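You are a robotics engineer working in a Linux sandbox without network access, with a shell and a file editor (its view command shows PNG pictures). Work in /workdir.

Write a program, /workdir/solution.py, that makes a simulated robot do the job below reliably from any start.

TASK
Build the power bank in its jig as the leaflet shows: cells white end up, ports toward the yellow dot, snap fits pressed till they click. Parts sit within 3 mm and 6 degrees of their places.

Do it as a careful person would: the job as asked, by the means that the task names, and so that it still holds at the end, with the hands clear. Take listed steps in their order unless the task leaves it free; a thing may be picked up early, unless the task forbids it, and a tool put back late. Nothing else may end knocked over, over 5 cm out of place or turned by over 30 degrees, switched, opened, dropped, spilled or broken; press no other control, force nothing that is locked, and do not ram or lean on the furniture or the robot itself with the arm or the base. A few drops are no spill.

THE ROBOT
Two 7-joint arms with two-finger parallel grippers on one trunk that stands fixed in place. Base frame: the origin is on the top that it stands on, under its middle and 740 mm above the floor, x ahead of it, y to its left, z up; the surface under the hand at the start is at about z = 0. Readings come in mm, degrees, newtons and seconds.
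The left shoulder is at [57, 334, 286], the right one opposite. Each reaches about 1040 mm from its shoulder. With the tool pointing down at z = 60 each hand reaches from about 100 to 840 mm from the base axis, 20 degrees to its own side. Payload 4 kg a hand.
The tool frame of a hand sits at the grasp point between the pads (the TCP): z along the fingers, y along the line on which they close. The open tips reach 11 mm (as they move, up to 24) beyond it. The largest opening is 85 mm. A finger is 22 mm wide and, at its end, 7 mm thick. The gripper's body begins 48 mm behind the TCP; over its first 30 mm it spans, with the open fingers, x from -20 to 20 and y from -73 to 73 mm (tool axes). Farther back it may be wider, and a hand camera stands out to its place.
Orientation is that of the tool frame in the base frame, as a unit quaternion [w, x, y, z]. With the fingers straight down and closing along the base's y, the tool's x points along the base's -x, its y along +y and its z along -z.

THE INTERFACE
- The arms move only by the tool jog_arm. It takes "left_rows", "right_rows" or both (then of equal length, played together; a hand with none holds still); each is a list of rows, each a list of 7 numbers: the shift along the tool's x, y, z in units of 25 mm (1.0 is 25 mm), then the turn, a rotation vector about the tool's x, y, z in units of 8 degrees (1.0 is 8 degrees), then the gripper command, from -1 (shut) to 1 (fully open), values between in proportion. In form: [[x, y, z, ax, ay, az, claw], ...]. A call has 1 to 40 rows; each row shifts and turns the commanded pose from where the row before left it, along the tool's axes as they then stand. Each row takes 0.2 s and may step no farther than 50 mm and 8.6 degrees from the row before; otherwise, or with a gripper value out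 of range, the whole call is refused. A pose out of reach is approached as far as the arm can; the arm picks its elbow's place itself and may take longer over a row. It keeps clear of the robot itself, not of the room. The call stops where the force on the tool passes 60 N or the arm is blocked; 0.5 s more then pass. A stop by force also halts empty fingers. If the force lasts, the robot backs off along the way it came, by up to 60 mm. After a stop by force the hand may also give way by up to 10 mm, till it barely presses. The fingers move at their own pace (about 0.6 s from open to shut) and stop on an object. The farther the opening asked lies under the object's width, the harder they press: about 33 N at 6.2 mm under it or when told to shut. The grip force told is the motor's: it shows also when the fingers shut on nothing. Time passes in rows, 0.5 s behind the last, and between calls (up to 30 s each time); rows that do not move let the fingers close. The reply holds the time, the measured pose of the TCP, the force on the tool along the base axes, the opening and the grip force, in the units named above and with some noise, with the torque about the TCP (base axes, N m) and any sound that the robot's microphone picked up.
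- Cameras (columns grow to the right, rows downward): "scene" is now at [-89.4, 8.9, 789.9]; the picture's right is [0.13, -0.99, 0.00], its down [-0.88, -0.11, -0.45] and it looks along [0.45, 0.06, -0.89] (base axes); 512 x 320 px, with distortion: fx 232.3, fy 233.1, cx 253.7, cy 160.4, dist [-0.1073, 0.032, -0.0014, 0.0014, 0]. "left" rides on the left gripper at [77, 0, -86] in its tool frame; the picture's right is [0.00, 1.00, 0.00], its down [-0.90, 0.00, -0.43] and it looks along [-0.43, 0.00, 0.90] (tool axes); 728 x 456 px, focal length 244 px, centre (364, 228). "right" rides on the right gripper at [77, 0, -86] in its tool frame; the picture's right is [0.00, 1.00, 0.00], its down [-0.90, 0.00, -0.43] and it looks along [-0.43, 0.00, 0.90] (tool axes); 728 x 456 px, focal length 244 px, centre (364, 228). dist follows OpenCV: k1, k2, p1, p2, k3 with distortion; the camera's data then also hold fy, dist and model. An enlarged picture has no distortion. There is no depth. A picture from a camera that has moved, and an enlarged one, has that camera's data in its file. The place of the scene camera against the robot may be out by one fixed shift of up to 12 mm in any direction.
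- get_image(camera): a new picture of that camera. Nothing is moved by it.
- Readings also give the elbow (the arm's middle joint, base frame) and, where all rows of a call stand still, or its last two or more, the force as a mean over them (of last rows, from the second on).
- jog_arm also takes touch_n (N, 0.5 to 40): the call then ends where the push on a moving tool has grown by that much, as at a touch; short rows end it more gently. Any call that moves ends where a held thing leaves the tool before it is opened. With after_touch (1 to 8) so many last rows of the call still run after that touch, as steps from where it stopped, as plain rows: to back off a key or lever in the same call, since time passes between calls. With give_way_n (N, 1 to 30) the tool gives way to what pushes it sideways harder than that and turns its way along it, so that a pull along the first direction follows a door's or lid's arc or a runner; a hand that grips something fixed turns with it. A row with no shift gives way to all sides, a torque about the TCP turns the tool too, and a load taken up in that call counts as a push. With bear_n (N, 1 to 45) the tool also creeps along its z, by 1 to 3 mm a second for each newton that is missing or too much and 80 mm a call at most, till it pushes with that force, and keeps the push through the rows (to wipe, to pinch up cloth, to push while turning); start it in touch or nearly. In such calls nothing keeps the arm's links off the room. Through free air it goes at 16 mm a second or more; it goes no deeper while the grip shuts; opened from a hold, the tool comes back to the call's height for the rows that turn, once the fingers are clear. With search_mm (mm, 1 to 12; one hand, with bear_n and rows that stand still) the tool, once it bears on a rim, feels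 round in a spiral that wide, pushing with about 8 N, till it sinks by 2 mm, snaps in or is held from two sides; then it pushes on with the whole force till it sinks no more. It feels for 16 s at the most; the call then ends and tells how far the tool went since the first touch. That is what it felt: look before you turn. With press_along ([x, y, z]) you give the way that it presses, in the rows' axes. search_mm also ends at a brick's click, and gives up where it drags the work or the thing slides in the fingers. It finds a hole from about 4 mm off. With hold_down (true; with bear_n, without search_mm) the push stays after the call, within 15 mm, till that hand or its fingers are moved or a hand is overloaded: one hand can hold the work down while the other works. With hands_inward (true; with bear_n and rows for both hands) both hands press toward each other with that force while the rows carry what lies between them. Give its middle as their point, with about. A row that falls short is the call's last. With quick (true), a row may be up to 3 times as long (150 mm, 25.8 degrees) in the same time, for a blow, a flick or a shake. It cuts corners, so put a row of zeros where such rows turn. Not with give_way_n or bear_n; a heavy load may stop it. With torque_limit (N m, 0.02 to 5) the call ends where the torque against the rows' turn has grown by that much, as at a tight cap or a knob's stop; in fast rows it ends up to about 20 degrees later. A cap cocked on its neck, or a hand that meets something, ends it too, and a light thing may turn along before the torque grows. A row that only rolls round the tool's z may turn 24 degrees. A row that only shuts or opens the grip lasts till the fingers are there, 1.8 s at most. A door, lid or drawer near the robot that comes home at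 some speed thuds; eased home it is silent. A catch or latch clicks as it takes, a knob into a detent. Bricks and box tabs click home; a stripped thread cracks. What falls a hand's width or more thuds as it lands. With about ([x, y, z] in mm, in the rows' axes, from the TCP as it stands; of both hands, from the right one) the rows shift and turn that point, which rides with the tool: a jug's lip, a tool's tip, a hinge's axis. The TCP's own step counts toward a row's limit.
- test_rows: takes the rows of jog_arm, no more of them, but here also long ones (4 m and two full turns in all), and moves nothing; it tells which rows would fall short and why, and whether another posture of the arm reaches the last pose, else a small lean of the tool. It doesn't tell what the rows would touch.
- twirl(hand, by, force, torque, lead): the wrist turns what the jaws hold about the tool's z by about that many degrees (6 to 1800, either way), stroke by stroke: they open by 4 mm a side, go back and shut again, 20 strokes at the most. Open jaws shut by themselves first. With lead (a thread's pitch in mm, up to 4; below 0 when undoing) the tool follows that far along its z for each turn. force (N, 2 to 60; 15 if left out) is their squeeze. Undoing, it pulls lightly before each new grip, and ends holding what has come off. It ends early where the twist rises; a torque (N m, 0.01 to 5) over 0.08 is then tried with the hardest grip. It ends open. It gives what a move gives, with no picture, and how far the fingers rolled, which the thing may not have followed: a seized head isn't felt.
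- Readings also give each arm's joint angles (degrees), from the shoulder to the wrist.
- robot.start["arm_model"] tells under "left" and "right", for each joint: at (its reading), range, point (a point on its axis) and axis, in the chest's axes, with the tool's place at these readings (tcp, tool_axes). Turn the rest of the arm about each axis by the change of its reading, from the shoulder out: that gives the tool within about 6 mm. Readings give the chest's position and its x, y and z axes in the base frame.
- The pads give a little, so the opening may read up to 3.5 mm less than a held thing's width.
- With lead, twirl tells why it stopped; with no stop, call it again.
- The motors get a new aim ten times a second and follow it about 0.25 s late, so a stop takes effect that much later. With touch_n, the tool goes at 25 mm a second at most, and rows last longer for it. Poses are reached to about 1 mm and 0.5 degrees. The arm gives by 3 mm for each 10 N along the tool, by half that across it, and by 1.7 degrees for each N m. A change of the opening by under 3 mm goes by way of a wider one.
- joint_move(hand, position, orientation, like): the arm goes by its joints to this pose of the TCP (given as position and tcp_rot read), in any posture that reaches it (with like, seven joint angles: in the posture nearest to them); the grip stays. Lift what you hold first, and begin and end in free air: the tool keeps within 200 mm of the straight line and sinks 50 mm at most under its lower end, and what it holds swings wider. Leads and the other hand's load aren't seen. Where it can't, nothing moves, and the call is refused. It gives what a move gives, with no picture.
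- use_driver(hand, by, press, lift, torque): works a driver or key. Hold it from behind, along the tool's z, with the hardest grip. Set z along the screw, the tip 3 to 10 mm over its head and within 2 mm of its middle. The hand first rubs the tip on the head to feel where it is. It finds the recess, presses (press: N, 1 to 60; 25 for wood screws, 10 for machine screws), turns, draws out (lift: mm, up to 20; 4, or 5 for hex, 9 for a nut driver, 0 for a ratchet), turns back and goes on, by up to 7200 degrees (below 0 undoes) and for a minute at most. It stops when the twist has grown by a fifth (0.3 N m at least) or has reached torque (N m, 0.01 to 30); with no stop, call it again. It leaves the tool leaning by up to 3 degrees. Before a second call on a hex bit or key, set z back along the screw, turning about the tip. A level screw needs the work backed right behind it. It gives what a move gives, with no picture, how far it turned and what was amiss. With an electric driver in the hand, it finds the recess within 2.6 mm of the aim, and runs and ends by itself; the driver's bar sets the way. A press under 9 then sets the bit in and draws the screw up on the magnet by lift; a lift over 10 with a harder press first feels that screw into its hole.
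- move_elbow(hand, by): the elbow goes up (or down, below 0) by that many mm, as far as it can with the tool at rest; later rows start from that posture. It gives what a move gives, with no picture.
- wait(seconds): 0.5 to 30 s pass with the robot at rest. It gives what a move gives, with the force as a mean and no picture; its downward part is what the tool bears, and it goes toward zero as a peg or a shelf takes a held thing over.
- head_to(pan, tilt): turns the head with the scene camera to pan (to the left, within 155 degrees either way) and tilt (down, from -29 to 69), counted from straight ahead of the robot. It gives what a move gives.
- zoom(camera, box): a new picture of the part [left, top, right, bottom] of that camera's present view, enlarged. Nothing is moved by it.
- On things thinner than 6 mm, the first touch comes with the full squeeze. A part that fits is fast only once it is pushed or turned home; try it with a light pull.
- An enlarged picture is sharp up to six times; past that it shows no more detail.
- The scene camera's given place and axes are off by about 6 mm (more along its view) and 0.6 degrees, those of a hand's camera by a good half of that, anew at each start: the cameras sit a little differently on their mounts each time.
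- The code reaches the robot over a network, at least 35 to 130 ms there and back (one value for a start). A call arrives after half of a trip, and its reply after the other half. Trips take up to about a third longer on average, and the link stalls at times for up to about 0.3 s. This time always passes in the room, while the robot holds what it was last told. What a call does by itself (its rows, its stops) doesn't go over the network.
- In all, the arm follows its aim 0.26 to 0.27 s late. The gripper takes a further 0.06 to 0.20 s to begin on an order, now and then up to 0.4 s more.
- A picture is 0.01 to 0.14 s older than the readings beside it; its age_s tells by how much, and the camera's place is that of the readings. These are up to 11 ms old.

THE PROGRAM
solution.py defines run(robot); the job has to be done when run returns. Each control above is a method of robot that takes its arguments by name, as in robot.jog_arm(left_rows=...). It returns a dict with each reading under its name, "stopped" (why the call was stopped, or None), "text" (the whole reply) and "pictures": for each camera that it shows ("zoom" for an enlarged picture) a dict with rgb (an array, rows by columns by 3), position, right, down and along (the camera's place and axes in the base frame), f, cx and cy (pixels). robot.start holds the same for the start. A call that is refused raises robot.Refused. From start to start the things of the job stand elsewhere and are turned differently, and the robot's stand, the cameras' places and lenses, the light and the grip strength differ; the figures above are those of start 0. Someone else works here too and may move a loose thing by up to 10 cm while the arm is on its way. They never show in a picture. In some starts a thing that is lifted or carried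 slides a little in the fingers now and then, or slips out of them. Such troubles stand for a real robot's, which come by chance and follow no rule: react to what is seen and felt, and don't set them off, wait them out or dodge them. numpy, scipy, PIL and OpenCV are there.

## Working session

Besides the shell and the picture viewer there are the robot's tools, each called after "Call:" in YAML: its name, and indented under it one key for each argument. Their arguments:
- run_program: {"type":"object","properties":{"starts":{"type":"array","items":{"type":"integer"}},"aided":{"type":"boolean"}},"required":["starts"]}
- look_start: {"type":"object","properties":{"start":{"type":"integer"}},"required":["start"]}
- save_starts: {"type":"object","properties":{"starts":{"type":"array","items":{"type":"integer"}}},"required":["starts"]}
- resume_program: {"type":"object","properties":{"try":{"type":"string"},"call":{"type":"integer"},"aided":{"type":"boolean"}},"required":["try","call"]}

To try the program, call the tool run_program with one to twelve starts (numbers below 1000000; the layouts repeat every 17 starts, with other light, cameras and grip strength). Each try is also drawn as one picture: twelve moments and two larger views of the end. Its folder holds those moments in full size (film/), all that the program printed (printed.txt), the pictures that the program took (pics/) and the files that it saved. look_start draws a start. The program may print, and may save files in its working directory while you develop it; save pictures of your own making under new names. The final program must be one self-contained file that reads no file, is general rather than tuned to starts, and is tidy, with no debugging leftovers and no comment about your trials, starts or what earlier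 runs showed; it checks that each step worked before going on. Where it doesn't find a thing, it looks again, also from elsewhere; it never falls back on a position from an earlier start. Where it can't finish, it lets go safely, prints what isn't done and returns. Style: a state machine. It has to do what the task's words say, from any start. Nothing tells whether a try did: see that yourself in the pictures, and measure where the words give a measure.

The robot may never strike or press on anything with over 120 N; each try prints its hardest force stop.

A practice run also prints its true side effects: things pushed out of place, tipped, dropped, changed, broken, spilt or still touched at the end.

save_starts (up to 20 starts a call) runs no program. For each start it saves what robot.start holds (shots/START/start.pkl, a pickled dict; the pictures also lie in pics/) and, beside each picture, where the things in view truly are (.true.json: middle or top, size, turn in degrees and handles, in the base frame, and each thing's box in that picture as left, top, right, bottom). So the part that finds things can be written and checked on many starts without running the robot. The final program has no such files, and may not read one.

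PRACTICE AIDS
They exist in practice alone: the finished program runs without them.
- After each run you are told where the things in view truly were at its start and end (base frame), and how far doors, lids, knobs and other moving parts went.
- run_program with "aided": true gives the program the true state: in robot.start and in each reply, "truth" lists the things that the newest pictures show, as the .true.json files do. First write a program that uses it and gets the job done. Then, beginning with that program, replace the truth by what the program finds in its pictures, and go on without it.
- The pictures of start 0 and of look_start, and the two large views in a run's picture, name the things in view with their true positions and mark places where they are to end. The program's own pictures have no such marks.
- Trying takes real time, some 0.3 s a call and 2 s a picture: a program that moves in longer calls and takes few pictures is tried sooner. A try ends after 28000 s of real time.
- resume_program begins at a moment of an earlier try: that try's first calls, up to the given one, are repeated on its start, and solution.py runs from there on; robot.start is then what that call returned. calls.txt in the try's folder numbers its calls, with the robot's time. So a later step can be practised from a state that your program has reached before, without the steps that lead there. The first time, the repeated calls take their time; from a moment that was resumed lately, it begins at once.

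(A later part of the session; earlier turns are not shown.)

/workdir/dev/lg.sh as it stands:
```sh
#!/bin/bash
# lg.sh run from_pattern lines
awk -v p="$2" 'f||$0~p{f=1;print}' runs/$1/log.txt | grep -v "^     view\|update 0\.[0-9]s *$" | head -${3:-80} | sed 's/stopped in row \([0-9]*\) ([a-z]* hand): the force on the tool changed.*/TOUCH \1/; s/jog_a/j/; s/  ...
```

```bash
cd /workdir; show(){ awk -v p="$2" '$0~p{print NR; exit}' runs/$1/log.txt | while read n; do sed -n "$((n-$3)),$((n+$4))p" runs/$1/log.txt | grep -v "^     view" | sed 's/ F \[[^]]*\]//; s/  */ /g; s/; the commanded.*one//; s/ real=.*//; s/\.0\([],]\)/\1/g' | cut -c1-200; done; }; echo == 51; show 023_start51 "blocked" 30 6; echo == 62; show 023_start62 "76 N" 22 22; echo == 61; dev/lg.sh 023_start61 "^ADVANCE red" 40 200
```

```text
== 51
DEV FLIPPED
CHOOSE top cap@11 t=310
 #155 312.6 r jog_a n=6 [259.5 -25.5 123.6] w 40.4 
 grasp right top cap [215. -25. 5.] yaw -90.0 tilt 0.0 lvl 0.0 s 0.80 tool [215. -25. 27.8] yaw -90 lean -0 open 40 w 27.9 detours 0 cost 11
EXAMINE top cap@11 t=313
 update 1.7s 
 #158 316.9 r jog_a n=3 [214.6 -25.6 73.3] w 40.4 
 measure case 19 top cap [215. -25. 5.] yaw -90.0 tilt 0.0 lvl 0.0 s 0.80 -> top cap [215. -24.6 5. ] yaw -90.6 tilt 180.0 lvl 0.0 s 0.85 7.5s TRUE [215, -25, 5] yaw 90.0 tilt 180
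CHOOSE top cap@11 t=318
 #162 326.9 r jog_a n=6 [260.8 5. 122.7] w 40.4 
 grasp right top cap [215. -24.6 5. ] yaw -90.6 tilt 180.0 lvl 0.0 s 0.85 tool [215.32 5.37 24.5 ] yaw -91 lean -0 open 40 w 27.9 detours 3 cost 614
EXAMINE top cap@11 t=327
 update 2.4s 
 #165 331.5 r jog_a n=3 [214. 5.4 73.9] w 40.4 
 measure case 21 top cap [215. -24.6 5. ] yaw -90.6 tilt 180.0 lvl 0.0 s 0.85 -> top cap [214.8 -24.3 5. ] yaw -90.6 tilt 180.0 lvl 0.0 s 0.89 10.1s TRUE [215, -25, 5] yaw 90.0 tilt 180
CHOOSE top cap@11 t=333
 grasp right top cap [214.8 -24.3 5. ] yaw -90.6 tilt 180.0 lvl 0.0 s 0.89 tool [215.11 5.74 24.5 ] yaw -91 lean -0 open 40 w 27.9 detours 3 cost 572
TAKE top cap@11 t=333
 #168 343.2 r jog_a n=1 [214.5 5.3 74.4] w 40.4 
 #169 344.3 r jog_a n=2 [214.5 5.6 40.6] w 40.4 
 #170 346.1 r jog_a n=6 {'touch_n': 5} [215.3 5.6 24.1] w 40.4 
 #171 347.5 r jog_a n=2 [215.3 5.6 24.1] w 27.7 
 #172 348.7 r jog_a n=3 {'touch_n': 8} [215.2 5.6 38.1] w 27.7 
CARRY top cap@11 t=349
HAND_OVER top cap@11 t=349
 #174 350.2 l jog_a n=3 [418.8 501.8 341.1] w 48.4 
 #176 356.4 r jog_a n=21 [401.3 -12.9 175.2] w 27.7 stopped in row 16 (right hand): the arm was blocked (upper arm on something outside) ('E', [367, -590, 409], [-39, 74, -71, 131, 34, -6, 78])
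 PRINT HAND_OVER: stopped in row 16 (right hand): the arm was blocked (upper arm on something outside)
 #177 358.0 r jog_a n=5 {'touch_n': 8} [401.5 -12.3 194.8] w 27.7 
CARRY top cap@11 t=358
HAND_OVER top cap@11 t=358
 #179 359.4 l jog_a n=3 [419. 501.5 341. ] w 48.4 
 #181 360.7 r jog_a n=9 [401.2 -10.8 196.1] w 27.7 stopped in row 3 (right hand): the arm was blocked ('E', [360, -586, 426], [-39, 71, -75, 130, 34, -4, 77])
== 62
 #1200 test_rows right right hand would fall short: row 10, 11, 12, 13, 14, 15, 16, 17, 18, 19, 20, 21, 22, 23 (row 10: joint 6, 7 at its end (1 is at the shoulder); short by 16.0 mm and 4.0 degrees; 
 #1201 test_rows right right hand would fall short: row 7, 8, 9, 10, 11, 12, 13, 14, 15, 16, 17, 18, 19, 20, 21, 22 (row 7: joint 6, 7 at its end (1 is at the shoulder); short by 19.0 mm and 1.0 degre
 #1202 test_rows right right hand would fall short: row 8, 9, 10, 11, 12, 13, 14, 15, 16, 17, 18, 19, 20, 21, 22, 23, 24, 25, 26 (row 8: joint 6, 7 at its end (1 is at the shoulder); short by 12.0 mm 
 #1203 test_rows right right hand would fall short: row 5, 6, 7, 8, 9, 10, 11, 12, 13, 14, 15, 16 (row 5: joint 6, 7 at its end (1 is at the shoulder); short by 5.0 mm and 0.0 degrees; another posture
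 #1204 test_rows left left hand would fall short: row 8 (row 8: the arm would meet the other arm; short by 65.0 mm and 0.0 degrees; another posture of the arm reaches the last pose)
 #1205 test_rows left left hand would fall short: row 2, 3, 4, 5, 6, 7, 8 (row 2: the arm would meet the other arm; short by 23.0 mm and 2.0 degrees; another posture of the arm reaches the last pose)
 #1206 test_rows left left hand would fall short: row 2, 3, 4, 5, 6, 7, 8, 9, 10, 11, 12, 13, 14 (row 2: the arm would meet the other arm; short by 42.0 mm and 3.0 degrees; another posture of the arm 
 #1207 test_rows right right hand would fall short: row 7, 8, 9, 10, 11, 12, 13, 14, 15, 16, 17, 18, 19, 20, 21, 22 (row 7: joint 6, 7 at its end (1 is at the shoulder); short by 19.0 mm and 1.0 degre
 #1208 test_rows right right hand would fall short: row 8, 9, 10, 11, 12, 13, 14, 15, 16, 17, 18, 19, 20, 21, 22, 23, 24, 25, 26 (row 8: joint 6, 7 at its end (1 is at the shoulder); short by 12.0 mm 
 #1209 test_rows right right hand would fall short: row 5, 6, 7, 8, 9, 10, 11, 12, 13, 14, 15, 16 (row 5: joint 6, 7 at its end (1 is at the shoulder); short by 5.0 mm and 0.0 degrees; another posture
 #1210 test_rows left left hand would fall short: row 2, 3, 4, 5, 6, 7, 8, 9, 10, 11, 12, 13, 14 (row 2: the arm would meet the other arm; short by 6.0 mm and 16.0 degrees; another posture of the arm 
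 #1211 test_rows left left hand would fall short: row 2, 3, 4, 5, 6, 7, 8, 9, 10, 11, 12, 13, 14 (row 2: the arm would meet the other arm; short by 25.0 mm and 16.0 degrees; another posture of the arm
 #1212 test_rows left left hand would fall short: row 2, 3, 4, 5, 6, 7, 8, 9, 10, 11, 12, 13, 14 (row 2: the arm would meet the other arm; short by 52.0 mm and 18.0 degrees; another posture of the arm
 #1213 test_rows right right hand would fall short: row 7, 8, 9, 10, 11, 12, 13, 14, 15, 16, 17, 18, 19, 20, 21, 22 (row 7: joint 6, 7 at its end (1 is at the shoulder); short by 19.0 mm and 1.0 degre
 #1214 test_rows right right hand would fall short: row 8, 9, 10, 11, 12, 13, 14, 15, 16, 17, 18, 19, 20, 21, 22, 23, 24, 25, 26 (row 8: joint 6, 7 at its end (1 is at the shoulder); short by 12.0 mm 
 #1215 test_rows right right hand would fall short: row 5, 6, 7, 8, 9, 10, 11, 12, 13, 14, 15, 16 (row 5: joint 6, 7 at its end (1 is at the shoulder); short by 5.0 mm and 0.0 degrees; another posture
 #1216 test_rows left left hand would fall short: row 7 (row 7: the arm would meet the other arm; short by 18.0 mm and 0.0 degrees; another posture of the arm reaches the last pose)
 #1217 test_rows left left hand would fall short: row 2, 3, 4, 5, 6, 7, 8 (row 2: the arm would meet the other arm; short by 22.0 mm and 2.0 degrees; another posture of the arm reaches the last pose)
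 #1218 test_rows left left hand would fall short: row 2, 3, 4, 5, 6, 7, 8, 9, 10, 11, 12, 13, 14 (row 2: the arm would meet the other arm; short by 41.0 mm and 3.0 degrees; another posture of the arm 
 #1219 test_rows right right hand would fall short: row 7, 8, 9, 10, 11, 12, 13, 14, 15, 16, 17, 18, 19, 20, 21, 22 (row 7: joint 6, 7 at its end (1 is at the shoulder); short by 19.0 mm and 1.0 degre
 #1220 test_rows right right hand would fall short: row 8, 9, 10, 11, 12, 13, 14, 15, 16, 17, 18, 19, 20, 21, 22, 23, 24, 25, 26 (row 8: joint 6, 7 at its end (1 is at the shoulder); short by 12.0 mm 
 #1221 test_rows right right hand would fall short: row 5, 6, 7, 8, 9, 10, 11, 12, 13, 14, 15, 16 (row 5: joint 6, 7 at its end (1 is at the shoulder); short by 5.0 mm and 0.0 degrees; another posture
 #1223 1846.2 l jog_a n=9 [413.9 262.5 25.5] w 30.2 stopped in row 9 (left hand): the force on the tool passed its limit at 76 N (the readings are from after the stop) ('E', [302, 405, 623], [-15, 37,
 PRINT CHOOSE: stopped in row 9 (left hand): the force on the tool passed its limit at 76 N (the readings are from after the stop)
 #1224 1847.6 l jog_a n=4 {'touch_n': 8} [415.3 262.7 43.4] w 30.2 
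CHOOSE cell@5 t=1848
 #1225 test_rows right right hand would fall short: row 7, 8, 9, 10, 11, 12, 13, 14, 15, 16, 17, 18, 19, 20, 21, 22 (row 7: joint 6, 7 at its end (1 is at the shoulder); short by 19.0 mm and 1.0 degre
 #1226 test_rows right right hand would fall short: row 8, 9, 10, 11, 12, 13, 14, 15, 16, 17, 18, 19, 20, 21, 22, 23, 24, 25, 26 (row 8: joint 6, 7 at its end (1 is at the shoulder); short by 11.0 mm 
 #1227 test_rows right right hand would fall short: row 5, 6, 7, 8, 9, 10, 11, 12, 13, 14, 15, 16 (row 5: joint 6, 7 at its end (1 is at the shoulder); short by 5.0 mm and 0.0 degrees; another posture
 #1228 test_rows left left hand would fall short: row 13 (row 13: the arm would meet the other arm; short by 14.0 mm and 0.0 degrees; another posture of the arm reaches the last pose)
 #1229 test_rows left left hand would fall short: row 8, 9, 10, 11, 12, 13, 14, 15 (row 8: the arm would meet the other arm; short by 11.0 mm and 4.0 degrees; another posture of the arm reaches the la
 #1230 test_rows left left hand would fall short: row 10, 11, 12, 13, 14, 15, 16, 17, 18 (row 10: the arm would meet the other arm; short by 15.0 mm and 4.0 degrees; another posture of the arm reaches
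 #1232 1856.9 l jog_a n=34 [455.7 298.3 339.6] w 30.2 ('E', [191, 471, 659], [-44, 28, -76, 86, 27, 88, 58])
 #1233 1859.1 l move_ n=0 [455.6 298.1 339.6] w 30.2 ('E', [154, 377, 693], [-23, 15, -37, 86, 9, 82, 76])
 #1234 test_rows right right hand would fall short: row 4, 5, 6, 7, 8, 9, 10, 11, 12, 13, 14, 15 (row 4: joint 6, 7 at its end (1 is at the shoulder); short by 25.0 mm and 6.0 degrees; another posture
 #1235 test_rows right right hand would fall short: row 6, 7, 8, 9, 10, 11, 12, 13, 14, 15, 16, 17, 18, 19 (row 6: joint 6, 7 at its end (1 is at the shoulder); short by 6.0 mm and 1.0 degrees; anothe
 #1236 test_rows right right hand would fall short: row 10, 11, 12, 13, 14, 15, 16, 17, 18, 19, 20, 21, 22, 23 (row 10: joint 6, 7 at its end (1 is at the shoulder); short by 16.0 mm and 4.0 degrees; 
 #1237 test_rows right right hand would fall short: row 7, 8, 9, 10, 11, 12, 13, 14, 15, 16, 17, 18, 19, 20, 21, 22 (row 7: joint 6, 7 at its end (1 is at the shoulder); short by 19.0 mm and 1.0 degre
 #1238 test_rows right right hand would fall short: row 8, 9, 10, 11, 12, 13, 14, 15, 16, 17, 18, 19, 20, 21, 22, 23, 24, 25, 26 (row 8: joint 6, 7 at its end (1 is at the shoulder); short by 11.0 mm 
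 #1239 test_rows right right hand would fall short: row 5, 6, 7, 8, 9, 10, 11, 12, 13, 14, 15, 16 (row 5: joint 6, 7 at its end (1 is at the shoulder); short by 5.0 mm and 0.0 degrees; another posture
 #1240 test_rows left left hand would fall short: row 10, 11, 12, 13, 14, 15 (row 10: the arm would meet the other arm; short by 15.0 mm and 2.0 degrees; another posture of the arm reaches the last po
 #1241 test_rows left left hand would fall short: row 13, 14, 15, 16, 17, 18, 19 (row 13: the arm would meet the other arm; short by 5.0 mm and 1.0 degrees; another posture of the arm reaches the last
 #1242 test_rows left left hand would fall short: row 17, 18, 19, 20, 21, 22, 23 (row 17: the arm would meet the other arm; short by 7.0 mm and 1.0 degrees; another posture of the arm reaches the last
 #1243 test_rows right right hand would fall short: row 7, 8, 9, 10, 11, 12, 13, 14, 15, 16, 17, 18, 19, 20, 21, 22 (row 7: joint 6, 7 at its end (1 is at the shoulder); short by 19.0 mm and 1.0 degre
 #1244 test_rows right right hand would fall short: row 8, 9, 10, 11, 12, 13, 14, 15, 16, 17, 18, 19, 20, 21, 22, 23, 24, 25, 26 (row 8: joint 6, 7 at its end (1 is at the shoulder); short by 11.0 mm 
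== 61
ADVANCE red cell holder@9 t=579
CHOOSE charge board@8 t=579
 #323 584.0 l j n=20 [454.6 299.8 340.8] w 0.0 F [ 1. -0.2 -0.2] ('E', [144.0, 330.0, 696.0], [4.0, 12.0, -1.0, 87.0, 0.0, 81.0, 86.0])
 #325 592.6 r j n=37 [ 316. -293.1 124.7] w 18.6 F [0. 0.4 0.5] ('E', [181.0, -303.0, 686.0], [15.0, 17.0, -10.0, 130.0, 23.0, 43.0, -140.0])
 grasp right charge board [ 355.7 -354.1 6.5] yaw 84.0 s 0.96 tool [ 358.89 -323.58 30.29] yaw 84 lean 15 open 19 w 7.0 detours 0 cost 144
EXAMINE charge board@8 t=593
 update 2.4s 
 + torch reflector [ 219.2 -293.1 5.5] lvl 0.0 s 0.74 
 - torch reflector [ 221. -294.2 5.5] lvl 0.0 s 0.70
 #328 597.6 r j n=3 [ 359.6 -311.2 75.6] w 18.6 F [0. 0.1 0.1] 
 measure case 38 charge board [ 355.7 -354.1 6.5] yaw 84.0 s 0.96 -> charge board [ 355.9 -353.2 6.5] yaw 83.2 s 0.72 2.6s TRUE [356.0, -353.0, 7.0] yaw -96.0 tilt 0
CHOOSE charge board@8 t=599
 #332 609.0 r j n=31 [ 397.5 -380.6 113.6] w 18.6 F [-0.1 -0.1 -0.3] ('E', [131.0, -722.0, 416.0], [-78.0, 73.0, -90.0, 116.0, 50.0, 63.0, 54.0])
 #333 612.7 r move_ n=0 [ 397.2 -380.7 113.7] w 18.6 F [-0.7 0.4 0.9] ('E', [210.0, -499.0, 642.0], [-47.0, 32.0, -19.0, 117.0, -24.0, 47.0, 132.0])
 grasp right charge board [ 355.9 -353.2 6.5] yaw 83.2 s 0.80 tool [ 358.77 -328.98 30.52] yaw -97 lean 30 open 19 w 7.0 detours 0 cost 139
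EXAMINE charge board@8 t=613
 update 4.7s 
 #336 619.9 r j n=3 [ 355.8 -349.9 71.1] w 18.6 F [-0.2 0.3 -0.2] 
 measure case 40 charge board [ 355.9 -353.2 6.5] yaw 83.2 s 0.80 -> charge board [ 355.2 -352.3 6.5] yaw 83.5 s 0.83 3.7s TRUE [356.0, -353.0, 7.0] yaw -96.0 tilt 0
CHOOSE charge board@8 t=621
SEARCH charge board@8 t=621
 #340 627.8 r j n=9 [ 334. -238.9 200.2] w 18.6 F [ 0.3 -0.6 0.4] ('E', [103.0, -328.0, 703.0], [8.0, 6.0, -11.0, 122.0, 1.0, 52.0, 70.0])
CHOOSE charge board@8 t=629
SEARCH charge board@8 t=629
 #344 631.3 r j n=5 [ 425.6 -238.7 200.5] w 18.6 F [ 0.9 -1.2 0.8] 
 update 4.0s 
CHOOSE charge board@8 t=632
SEARCH charge board@8 t=632
 #348 641.2 r j n=17 [ 312.9 -639.9 339.8] w 18.6 F [-1. 0.5 0.2] ('E', [125.0, -392.0, 694.0], [-40.0, 12.0, 14.0, 87.0, -3.0, 82.0, 144.0])
 #350 646.6 l j n=22 [ 225. -239.4 288.9] w 0.0 F [-0.9 0.2 -0.1] ('E', [180.0, 70.0, 594.0], [66.0, 43.0, -20.0, 48.0, 13.0, 90.0, 39.0])
CHOOSE charge board@8 t=648
SEARCH charge board@8 t=648
 #354 653.9 l j n=22 [455.4 299.2 341.2] w 0.0 F [ 0.2 -0.6 0.1] ('E', [144.0, 333.0, 698.0], [2.0, 12.0, -3.0, 87.0, 1.0, 81.0, 85.0])
 #356 658.0 r j n=15 [ 520.6 -334.5 289.4] w 18.6 F [ 0. 0.1 -0.2] ('E', [216.0, -355.0, 675.0], [-8.0, 22.0, -11.0, 82.0, 4.0, 76.0, 147.0])
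 update 2.7s 
CHOOSE charge board@8 t=659
SEARCH charge board@8 t=659
 #360 665.9 r j n=15 [251. -74.3 291.6] w 18.6 F [ 0.7 -0.4 -0.2] ('E', [92.0, -322.0, 708.0], [25.0, 5.0, -30.0, 105.0, 2.0, 71.0, 94.0])
CHOOSE charge board@8 t=667
SEARCH charge board@8 t=667
```

```bash
cd /workdir; wc -l src/*.py; cat src/a_head.py src/g_arm.py
```

```text
   101 src/a_head.py
   142 src/b_view.py
   308 src/c_models.py
   142 src/d_fit.py
   321 src/e_find.py
   202 src/f_bench.py
   213 src/g_arm.py
   278 src/h_plan.py
   502 src/i_build.py
  2209 total
"""Builds the power bank in its jig, step by step as the leaflet shows.

Lengths are in mm, angles in degrees, forces in N.  A pose is a 4 x 4 matrix.
"""
import re
from dataclasses import dataclass, replace
from enum import Enum
from functools import cached_property
from heapq import heappop, heappush
from itertools import count, islice, product
from operator import attrgetter, itemgetter

import cv2
import numpy as np
from scipy import ndimage
from scipy.optimize import least_squares
from scipy.spatial import cKDTree
from scipy.spatial.transform import Rotation


# ------------------------------------------------------------------ geometry

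def pose(position=(0, 0, 0), axes=None):
    T = np.eye(4)
    T[:3, 3] = position
    if axes is not None:
        T[:3, :3] = axes
    return T


def shift(x=0.0, y=0.0, z=0.0):
    return pose((x, y, z))


def turn(axis, degrees):
    return twist([0, 0, 0, *(degrees * (axis == name) for name in "xyz")])


def twist(step):
    """The pose of a shift and a rotation vector in degrees."""
    return pose(step[:3], cv2.Rodrigues(np.radians(np.asarray(step[3:], float)))[0])


def inv(T):
    return pose(-T[:3, :3].T @ T[:3, 3], T[:3, :3].T)


def apply(T, points):
    return np.asarray(points, float) @ T[:3, :3].T + T[:3, 3]


def rotvec(T):
    return Rotation.from_matrix(T[:3, :3]).as_rotvec(degrees=True)


def gap(A, B):
    """Distance and angle between two poses."""
    D = inv(A) @ B
    return np.linalg.norm(D[:3, 3]), np.linalg.norm(rotvec(D))


def blend(A, B, t):
    D = inv(A) @ B
    return A @ twist(t * np.r_[D[:3, 3], rotvec(D)])


def spread(T, steps, frame):
    """T moved by each of many twists, given in frame."""
    steps = np.asarray(steps, float)
    moves = np.tile(np.eye(4), (len(steps), 1, 1))
    moves[:, :3, 3] = steps[:, :3]
    moves[:, :3, :3] = Rotation.from_rotvec(steps[:, 3:], degrees=True).as_matrix()
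    return frame @ moves @ (inv(frame) @ T)


def around(span, step):
    """Values from -span to span, zero first."""
    return sorted(np.arange(-span, span + step / 2, step), key=abs)


def heading(vector):
    return np.degrees(np.arctan2(vector[1], vector[0]))


def wrap(degrees):
    return (degrees + 180) % 360 - 180


def flat(x, y, z, yaw):
    return shift(x, y, z) @ turn("z", yaw)


def tool_down(x, y, z, yaw):
    """The tool pointing down, its camera looking toward the heading yaw."""
    return flat(x, y, z, yaw) @ turn("y", 180)


def tool_yaw(T):
    return heading(T[:3, 1]) - 90


# ------------------------------------------------------------------ the arms

class Trouble(Exception):
    """A step did not go as planned."""


class Arm:
    """One arm.  aim is the pose it has been told to hold, now the pose it reads."""

    INNER_REACH, OUTER_REACH = 262.0, 722.0
    UPPER_ARM, FOREARM, WRIST_LENGTH = 421.0, 314.0, 309.0
    TWIST_RANGE = (12.0, 325.0)
    ELBOW_INWARD, ELBOW_OUTWARD = 160.0, 110.0

    def __init__(self, robot, side, readings, sounds):
        self.robot, self.side, self.readings, self.sounds = robot, side, readings, sounds
        self.sign = 1 if side == "left" else -1
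        self.shoulder = np.array(readings["chest position"]) + (57, 334 * self.sign, 0)
        self.aim = self.now
        self.opening = min(85.0, self.width)
        self.mount_error = np.zeros(6)
        self.mat_hue = None

    def reading(self, name):
        return np.array(self.readings[f"{self.side}_{name}"], float)

    @property
    def now(self):
        w, x, y, z = self.reading("tcp_rot")
        return pose(self.reading("position"), Rotation.from_quat([x, y, z, w]).as_matrix())

    @property
    def width(self):
        return float(self.reading("gripper_width"))

    def call(self, control, **arguments):
        try:
            reply = getattr(self.robot, control)(**arguments)
        except self.robot.Refused as refusal:
            raise Trouble(f"{control} was refused: {refusal}") from None
        if "left_position" in reply:
            self.readings.update(reply)
        self.sounds += re.findall("snap|pop", str(reply.get("heard")))
        return reply

    # Where the arm can go

    def twist_of(self, T):
        """How far the wrist is wound up at a pose, from one end of its last joint."""
        yaw = self.sign * (tool_yaw(T) - heading(T[:2, 3] - self.shoulder[:2]))
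        return (yaw + 10) % 360 - 10

    def present_twist(self):
        guess = 165 - self.reading("joint angles")[6]
        return guess + wrap(self.twist_of(self.aim) - guess)

    def wrist(self, T):
        """Where the wrist is from the shoulder."""
        return T[:3, 3] - self.WRIST_LENGTH * T[:3, 2] - self.shoulder

    def reaches(self, T):
        """Whether a pose is in reach with the upper arm leaning forward; upright, the shoulder would flip over."""
        wrist = self.wrist(T)
        return (self.INNER_REACH <= np.linalg.norm(wrist) <= self.OUTER_REACH
                and np.linalg.norm(wrist - (0, 0, self.UPPER_ARM)) > self.FOREARM + 20
                and self.TWIST_RANGE[0] <= self.twist_of(T) <= self.TWIST_RANGE[1])

    def strain(self, T):
        across = max(-self.sign * T[1, 3] - 60, 0)
        return 0.1 * (abs(np.linalg.norm(self.wrist(T)) - 490) + abs(self.twist_of(T) - 160)) + 0.25 * across

    def course(self, start, goal, bulge=0.0):
        """Poses from start to goal on a line that bulges toward the robot, turning as the wrist allows."""
        ends = (start, goal)
        twists = (self.present_twist(), self.twist_of(goal))
        leans = [inv(tool_down(*T[:3, 3], tool_yaw(T))) @ T for T in ends]
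        count = int(max((gap(start, goal)[0] + 2 * bulge) / 30, abs(twists[1] - twists[0]) / 7, gap(*leans)[1] / 7)) + 1
        radii = [np.linalg.norm(T[:2, 3] - self.shoulder[:2]) for T in ends]
        poses = []
        for t in np.arange(1, count) / count:
            p = start[:3, 3] + t * (goal[:3, 3] - start[:3, 3])
            p[0] -= bulge * np.sin(np.pi * t) ** 0.7
            out = p[:2] - self.shoulder[:2]
            least = min(np.clip(200 + 0.55 * p[2], self.INNER_REACH + 20, 385), np.interp(t, (0, 1), radii))
            p[:2] = self.shoulder[:2] + out * max(1, least / np.linalg.norm(out))
            yaw = heading(out) + self.sign * (twists[0] + t * (twists[1] - twists[0]))
            poses.append(tool_down(*p, yaw) @ blend(*leans, t))
        return poses + [goal]

    def rows(self, poses, stride=45.0, swing=8.3):
        rows, last = [], self.aim
        for goal in poses:
            distance, angle = gap(last, goal)
            count = int(max(distance / stride, angle / swing)) + 1
            for T in [blend(last, goal, (k + 1) / count) for k in range(count)]:
                step = inv(last) @ T
                rows.append([*(step[:3, 3] / 25).tolist(), *(rotvec(step) / 8).tolist(), self.claw])
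                last = T
        return rows

    def can_follow(self, poses):
        """Asks the robot whether it reaches all of these poses in turn."""
        kept = poses[:-1][::len(poses) // 30 + 1] + poses[-1:]
        rows = self.rows(kept, stride=400, swing=60)
        return "every row is in reach" in self.call("test_rows", **{f"{self.side}_rows": rows[:40]})["text"]

    # Moving

    @property
    def claw(self):
        return float(np.clip(self.opening / 42.5 - 1, -1, 1))

    def jog(self, rows, **options):
        return self.call("jog_arm", **{f"{self.side}_rows": rows}, **options)

    def follow(self, poses, stride=45.0):
        """Goes through poses in free air."""
        rows = self.rows(poses, stride)
        for k in range(0, len(rows), 40):
            stopped = self.jog(rows[k:k + 40])["stopped"]
            if stopped:
                self.lose_aim()
                raise Trouble(stopped)
        self.aim = poses[-1]
        distance, angle = gap(self.aim, self.now)
        if distance > 10 or angle > 3.5:
            self.lose_aim()
            raise Trouble(f"the {self.side} arm fell short by {distance:.0f} mm and {angle:.0f} degrees")

    def lose_aim(self):
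        self.aim = self.now

    def settle(self, T, tolerance=0.9):
        """Goes straight to a pose close by.  If the tool ends off it, it is told the pose outright."""
        if max(gap(self.aim, T)) > 0.05:
            self.follow([T], 25)
        distance, angle = gap(T, self.now)
        if distance > tolerance or angle > 0.6 * tolerance:
            self.aim_at(T)

    def aim_at(self, T):
        """Tells the arm a pose close by outright, where rows tell only steps from the pose told before."""
        x, y, z, w = Rotation.from_matrix(T[:3, :3]).as_quat()
        stopped = self.call("joint_move", hand=self.side, position=T[:3, 3].tolist(), orientation=[w, x, y, z],
                            like=self.reading("joint angles").tolist())["stopped"]
        if stopped:
            self.lose_aim()
            raise Trouble(stopped)
        self.aim = T

    def raise_elbow(self):
        """Brings the elbow back over the line from shoulder to wrist if it has swung out, toward the room."""
        out = self.wrist(self.now)
        aside = np.cross(out, self.reading("elbow") - self.shoulder)[2] / np.linalg.norm(out[:2])
        if not -self.ELBOW_INWARD < aside * self.sign < self.ELBOW_OUTWARD:
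            self.call("move_elbow", hand=self.side, by=300)

    def rise(self, height, stride=12.0):
        self.follow([shift(z=height) @ self.aim], stride)

    def lift(self, height):
        """Rises unless something holds the hand back.  Tells whether it came free."""
        return not self.feel(shift(z=height) @ self.aim, 8, 5)

    def feel(self, goal, force, stride=4.0):
        """Goes straight toward goal till the push has grown by force.  Tells whether it has."""
        start = self.aim
        stopped = self.jog(self.rows([goal], max(stride, gap(start, goal)[0] / 38)), touch_n=force)["stopped"]
        if not stopped:
            self.aim = goal
        elif "as much as was asked" in stopped:
            way = goal[:3, 3] - start[:3, 3]
            self.aim = blend(start, goal, (self.now[:3, 3] - start[:3, 3]) @ way / (way @ way))
        else:
            self.lose_aim()
            raise Trouble(stopped)
        return bool(stopped)

    def bear(self, force, seconds=1.4, lift=0.0, **options):
        """Pushes along the tool, giving way sideways unless told otherwise, and eases off.  Tells the height reached."""
        self.jog([[0] * 6 + [self.claw]] * min(int(seconds / 0.2), 40), bear_n=force, **options or {"give_way_n": 1})
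        reached = self.now
        self.aim_at(shift(z=lift) @ reached)
        return reached[2, 3]

    def set_fingers(self, opening):
        self.opening = opening
        self.jog([[0] * 6 + [self.claw]] * 2)

    def rest(self, seconds=0.5):
        self.call("wait", seconds=seconds)

    # Looking

    def look(self, points=None, margin=10.0, box=None):
        """An enlarged picture that holds these points with a margin, or else that box."""
        self.rest()
        if box is None:
            local = apply(inv(self.now @ CAMERA_MOUNT @ twist(self.mount_error)), points)
            depth = np.maximum(local[:, 2:], 30)
            pixels = local[:, :2] / depth * CAMERA_F + np.divide(CAMERA_SIZE, 2)
            pad = margin / depth * CAMERA_F
            low, high = (pixels - pad).min(0), (pixels + pad).max(0)
            half = np.clip(max((high - low) / CAMERA_SIZE), 1 / 6, 1) * np.divide(CAMERA_SIZE, 2)
            middle = np.clip((low + high) / 2, half, CAMERA_SIZE - half)
            box = [*(middle - half), *(middle + half)]
        picture = self.call("zoom", camera=self.side, box=[float(v) for v in box])["pictures"]["zoom"]
        return self.view_of(picture)

    def view_of(self, picture):
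        return View(picture, self.reading("position"), self.width, self.mount_error, self.mat_hue)
```

```bash
cd /workdir; cat src/h_plan.py
```

```text
# ------------------------------------------------------------------ planning grasps and ways

TRAVEL_HEIGHT = 104.0      # an empty hand travels above the tallest loose part
LONGEST_SLIDE = 22.0       # room is left for a load to slide so far in the fingers
TURNING_LEAN = 50.0        # the lean at which a fallen part is taken, to be stood up by a quarter turn


@dataclass(eq=False)
class Grasp:
    thing: Thing
    tool: np.ndarray           # where the tool is when the fingers shut
    width: float
    stance: np.ndarray         # how the thing is to lie if it is put down again
    cost: float
    plain: bool = False        # whether it holds the thing as it must be held to be built in
    rough: bool = False        # whether the thing may turn or shift as the fingers shut
    arm: Arm = None
    opening: float = 0.0
    detours: int = 0           # how often the thing must be put down before it can be built in

    @property
    def held(self):
        return inv(self.tool) @ self.thing.pose

    @property
    def hover(self):
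        """The pose from which the thing is examined and the fingers go in."""
        tips = apply(self.tool, [0, 0, finger_reach(self.width)])
        return self.tool @ shift(z=-40 - max(self.thing.top - tips[2], 5))


def leaning_tool(base, lean, width):
    """The tool leaning over base's x axis, the lowest corner of its tips (upright: their middle) at the origin."""
    return base @ turn("y", 180 + lean) @ shift(11 * np.sign(lean), 0, -finger_reach(width))


def quarter_turns(T):
    """By how many quarter turns a pose is off upright."""
    return round(np.degrees(np.arccos(np.clip(T[2, 2], -1, 1))) / 90)


def lie_of(thing):
    """A frame in a thing's middle with x along the thing and y level."""
    along = thing.kind.lengthwise(thing.pose)
    return flat(*thing.middle, heading(along)) @ turn("y", -np.degrees(np.arcsin(along[2])))


def grasp_frames(thing):
    """Yields frames for the finger tips, with y the line of closing, and whether that line is askew to the thing."""
    kind = thing.kind
    base = thing.pose @ shift(kind.grip[0], 0, kind.grip[1])
    if not thing.upright:
        heights = apply(inv(lie_of(thing)), thing.corners)[:, 2]
        base = lie_of(thing) @ shift(z=max(heights.min() + (1.2 if thing.level > 1 else 0.7), heights.max() - 34))
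    boxy = bool(kind.symmetry or quarter_turns(thing.pose) == 1)
    for yaw in (0, 180) if kind.long else np.arange(0, 360, 30 if boxy else 22.5):
        yield base @ turn("z", yaw), boxy and yaw % 90 > 0


def turning_grasp(thing, frame, width):
    """The grasp by which a thing can be put down with the frame's x axis pointing up."""
    corners = apply(inv(frame), thing.corners)
    touched = corners[abs(corners[:, 1]) > width / 2 - 0.3]
    sin, cos = np.sin(np.radians(TURNING_LEAN)), np.cos(np.radians(TURNING_LEAN))
    shallow, deep = ((touched[:, 0] + (touched[:, 2] * cos - depth) / sin).max() for depth in (4.5, 24))
    clear_of_mat = corners[:, 0].min() + 22 * cos + 0.7
    tool = leaning_tool(frame @ shift(max(min(shallow, clear_of_mat), deep)), TURNING_LEAN, width)
    return Grasp(thing, tool, width, pose(axes=(turn("y", -90) @ inv(frame) @ thing.pose)[:3, :3]), 0.0)


def possible_grasps(thing):
    """All ways to hold a thing, whichever arm does it and whatever stands around it."""
    kind = thing.kind
    stance = pose(axes=(inv(lie_of(thing)) @ thing.pose)[:3, :3]) if quarter_turns(thing.pose) else UPRIGHT
    rolled = kind.long and stance is not UPRIGHT      # it is held by one end, to leave the other to the other hand
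    offsets = ((-30, 30, -48, 48) if rolled else (0,) if kind is BOARD
               else (0, -30, 30, -48, 48) if kind.long else (0, -7, 7))
    for frame, askew in grasp_frames(thing):
        width = kind.grip[2] if kind.long and thing.upright else np.ptp(apply(inv(frame), thing.corners)[:, 1])
        if width > 40 or askew and not kind.small:
            continue
        plain = thing.upright and not askew and abs(width - kind.grip[2]) < 1
        low = frame @ shift(z=1.5 - kind.grip[1]) if thing.upright and kind.small else frame
        for offset, higher in product(offsets, (0, 14) if thing.top - frame[2, 3] > 30 else (0,)):
            effort = 30 * abs(offset) / (max(offsets) or 1) + 2 * higher + 60 * askew
            yield Grasp(thing, leaning_tool(frame @ shift(offset, 0, higher), 0, width), width, stance, effort,
                        plain, askew or rolled)
            for lean in (15, -15, 30, -30, 45):
                corner = offset + 4 * np.sign(lean)
                depth = thing.top - low[2, 3] - higher - corner * np.tan(np.radians(lean))
                if corner * lean > 0 and (kind.long or depth > 3.4) or kind.long and not rolled:
                    yield Grasp(thing, leaning_tool(low @ shift(corner, 0, higher), lean, width), width, stance,
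                                effort + 20 + abs(lean), plain, askew or rolled)
        if not thing.upright and not kind.long and not askew:
            grasp = turning_grasp(thing, frame, width)
            if quarter_turns(grasp.stance) < quarter_turns(thing.pose):
                yield grasp


def room_for(tool, boxes, obstacles):
    """How far boxes that ride with the tool stay from the obstacles."""
    return distance_to_boxes(apply(inv(tool), obstacles), boxes)


def off_the_mat(tool, opening):
    """Whether the hand behind the fingers stays well over the mat."""
    return apply(tool, box_corners(hand_boxes(opening)[10:]))[:, 2].min() > 10


def nearby(points, place, reach):
    return points[np.linalg.norm(points[:, :2] - place[:2], axis=1) < reach]


class Planner:
    def __init__(self, bench, arms):
        self.bench, self.arms = bench, arms

    def station(self, arm):
        """Where an arm waits while the other works: as far out to its side as the walls let it."""
        for angle in np.radians(np.arange(50, -30, -5)):
            place = arm.shoulder[:2] + 400 * np.array([np.cos(angle), arm.sign * np.sin(angle)])
            if self.bench.has_floor(place) and not len(nearby(self.bench.walls, place, 130)):
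                break
        return tool_down(*place, 340, 90 * arm.sign)

    def hidden_share(self, thing, tool):
        """The share of a thing that the camera does not see from a pose of the tool."""
        return thing.hidden_share(apply(tool, CAMERA_MOUNT[:3, 3]), self.bench.others(thing))

    def seat_for(self, arm, kind, held, width):
        """The pose in its place that this arm best gives a held part, or None."""
        built = np.concatenate([thing.surface for thing in [self.bench.jig] + self.bench.built])
        found = []
        for seat in self.bench.seats(kind, held):
            tool = seat @ inv(held)
            if (arm.reaches(tool) and arm.reaches(shift(z=kind.entry + 20) @ tool)
                    and room_for(shift(z=2.5) @ tool, hand_boxes(width), built) > 1.5):
                found.append((arm.strain(tool), seat))
        return min(found, key=itemgetter(0), default=(0, None))[1]

    # Grasps

    def grasps(self, things, favour=lambda grasp: 0.0, others=None):
        """Yields the grasps of these things that are in reach and clear of the others, the best first."""
        queue, order = [], count()
        for thing in things:
            for grasp, arm in product(possible_grasps(thing), self.arms):
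                if arm.reaches(grasp.tool) and arm.reaches(shift(z=TRAVEL_HEIGHT) @ grasp.tool):
                    grasp = replace(grasp, arm=arm, detours=0 if grasp.plain else 1 + quarter_turns(grasp.stance))
                    grasp.cost += arm.strain(grasp.tool) + 60 * (1 - thing.score) + 200 * grasp.detours - favour(grasp)
                    heappush(queue, (grasp.cost, next(order), grasp))
        obstacles = {thing: nearby(self.bench.obstacles(thing, others), thing.middle, 420) for thing in things}
        while queue:
            _, _, grasp = heappop(queue)
            if grasp.opening:
                yield grasp
            elif self._check(grasp, obstacles[grasp.thing]):
                heappush(queue, (grasp.cost, next(order), grasp))

    def _check(self, grasp, obstacles):
        """Whether a grasp is clear.  Sets its opening, and adds to its cost if it is tight, blind or a detour.

        A thing that seems to leave no room for the fingers is still worth a closer look.
        """
        thing, arm, rooms = grasp.thing, grasp.arm, []
        for opening in (grasp.width + 12, grasp.width + 6):
            boxes = np.r_[hand_boxes(opening), [(-11, 11, -opening / 2, opening / 2, -48, finger_reach(opening))]]
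            room = room_for(grasp.tool, boxes, obstacles)
            rooms.append((min(room, 7) - 2.5 * (opening < grasp.width + 10), room, opening))
        merit, room, grasp.opening = max(rooms)
        hand = hand_boxes(grasp.opening)
        if (room < 1 and thing.examined or room_for(grasp.hover, hand, obstacles) < 6
                or not off_the_mat(grasp.tool, grasp.opening) or room_for(grasp.tool, hand, thing.surface) < 2):
            return False
        grasp.cost += 12 * (7 - merit) + 1000 * (room < 1) + 150 * self.hidden_share(thing, grasp.hover)
        if grasp.plain:
            seat = self.seat_for(arm, thing.kind, grasp.held, grasp.width)
            grasp.detours = int(seat is None)
            grasp.cost += 200 if seat is None else 0.5 * arm.strain(seat @ inv(grasp.held))
        return True

    def lookout(self, grasp):
        """A clear pose beside a grasp's hover from which to see its thing first, or None."""
        hand, obstacles = hand_boxes(grasp.opening), self.bench.obstacles()
        tools = [grasp.hover @ shift(x, y, z) for z in (-50, -10) for x, y in ((0, 45), (0, -45), (35, 0), (-35, 0))]
        tools.append(grasp.hover @ shift(z=-50))
        tools.sort(key=lambda tool: round(3 * self.hidden_share(grasp.thing, tool)))
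        return next((tool for tool in tools if grasp.arm.reaches(tool)
                     and all(room_for(blend(tool, grasp.hover, t), hand, obstacles) > 6 for t in (0, 0.5))), None)

    def hemmed_in(self):
        """The parts near the jig that could not be taken straight to their places once the stack is tall."""
        bench = self.bench
        for thing in bench.likely_parts():
            if thing.kind in LATE_PARTS and thing.distance_to(bench.finished) < 80:
                now, later = (next(self.grasps([thing], others=bench.others() + extra), None)
                              for extra in ([], [bench.finished]))
                if now and now.cost < 1000 and (later is None or later.cost > max(now.cost + 5, 200)):
                    yield thing

    def crowding(self, thing):
        """The loose parts that stand in the way of what would else be the best grasp of a thing."""
        fixed = [other for other in self.bench.others() if other in self.bench.built or other.kind not in LEAFLET_STEPS]
        grasp = next(self.grasps([thing], others=fixed), None)
        return self.bench.loose_parts(grasp.tool, hand_boxes(grasp.opening), thing) if grasp else []

    # Putting down and handing over

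    def resting_places(self, grasp, held):
        """Yields poses on the free mat for a held thing, first the handiest from which it takes fewer detours."""
        arm, kind = grasp.arm, grasp.thing.kind
        obstacles, rest = self.bench.obstacles(), resting(kind, grasp.stance)
        radius = np.linalg.norm(apply(rest, kind.corners)[:, :2], axis=1).max()
        spots = np.array([spot for spot in np.mgrid[190:640:25, -700:700:25].reshape(2, -1).T if self.bench.holds(spot)])
        free = np.minimum(cKDTree(obstacles[obstacles[:, 2] < 130, :2]).query(spots)[0],
                          cKDTree(self.bench.finished.surface[:, :2]).query(spots)[0] - 65) - radius
        options = []
        for spot, room in zip(spots[free > 18], free[free > 18]):
            away = np.linalg.norm(spot - grasp.thing.middle[:2])
            for yaw in range(0, 360, 30) if away > 40 else ():
                T = flat(*spot, 0, yaw) @ rest
                tool = T @ inv(held)
                if arm.reaches(tool) and arm.reaches(shift(z=TRAVEL_HEIGHT + 20) @ tool):
                    options.append((arm.strain(tool) + arm.strain(tool_down(*spot, 0, 90 * arm.sign))
                                    + 0.1 * away - 0.6 * min(room, 50), T, tool))
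        clear = (T for _, T, tool in sorted(options, key=itemgetter(0))
                 if room_for(tool, hand_boxes(grasp.width + 12), obstacles) > 12)
        no_gain = []
        for T in islice(clear, 60):
            best = next(self.grasps([Thing(kind, T, examined=True)]), None)
            if best and best.detours < max(grasp.detours, 1):
                yield T
            else:
                no_gain.append(T)
        yield from no_gain

    def meetings(self, giver, taker, kind, held):
        """Poses in the air at which the other hand can take a rolled-over part the right way up, with its grasps."""
        free_end = -30 * np.sign(inv(held)[0, 3])
        options = []
        for yaw, x, spin in product((0, 180), (330, 400, 470), range(0, 360, 30)):
            taken = inv(leaning_tool(flat(free_end, 0, -1.5, yaw), 0, kind.size[1]))
            across = (held[2, :3] - taken[2, :3]) * (0, 1, 1)
            facing = pose(axes=Rotation.align_vectors([0, -giver.sign, 0], across)[0].as_matrix())
            T = shift(x, 0, 290) @ turn("y", spin) @ facing @ shift(*-kind.middle)
            tools = (giver, T @ inv(held)), (taker, T @ inv(taken)), (taker, T @ inv(taken) @ shift(z=-70))
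            if all(arm.reaches(tool) and tool[2, 2] < 0.1 and abs(tool[2, 1]) < 0.8 for arm, tool in tools):
                options.append((sum(arm.strain(tool) for arm, tool in tools), T, taken))
        return [option[1:] for option in sorted(options, key=itemgetter(0))]

    # Ways

    def route(self, arm, goal, load=None, then=()):
        """Poses up, across and down to goal that keep the hand and its load clear, or None.

        A load is carried low, so that it has not far to fall.
        """
        boxes = hand_boxes(max(arm.opening, arm.width))
        if room_for(goal, boxes, self.bench.obstacles()) < 3:
            return None
        points = box_points(boxes if load is None else np.r_[boxes, bounding_box(load)])
        skylines, ways = [self.bench.skyline(margin) for margin in (16, 4)], []
        for bulge in (0, 60, 130):
            poses = [arm.aim] + arm.course(arm.aim, goal, bulge)
            heights = np.array([T[2, 3] for T in poses])
            world = np.array([apply(T, points) for T in poses])
            floor = [[TRAVEL_HEIGHT if load is None else self.bench.headroom(T[:3, 3])] for T in poses]
            wide, narrow = ((np.maximum(skyline(world), floor) - world[..., 2]).max(1) for skyline in skylines)
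            tight = wide > narrow + 130
            lifts = np.where(tight, narrow, wide)
            lifts[0] *= lifts[0] < 250      # close by a wall, the hand may still leave
            kept = slice(None) if load is None else [0, -1]
            lifts[kept] = np.maximum(lifts[kept], 0)
            profile = ndimage.maximum_filter1d(heights + lifts, 3 if load is None else 5, mode="nearest")
            if profile.max() < max(heights.max(), 300) + 30:
                ways.append((profile.max() + 0.4 * bulge + 20 * tight.sum(),
                             [shift(z=z - T[2, 3]) @ T for T, z in zip(poses, profile)] + [goal]))
        return next((poses for _, poses in sorted(ways, key=itemgetter(0)) if arm.can_follow([*poses, *then])), None)
```

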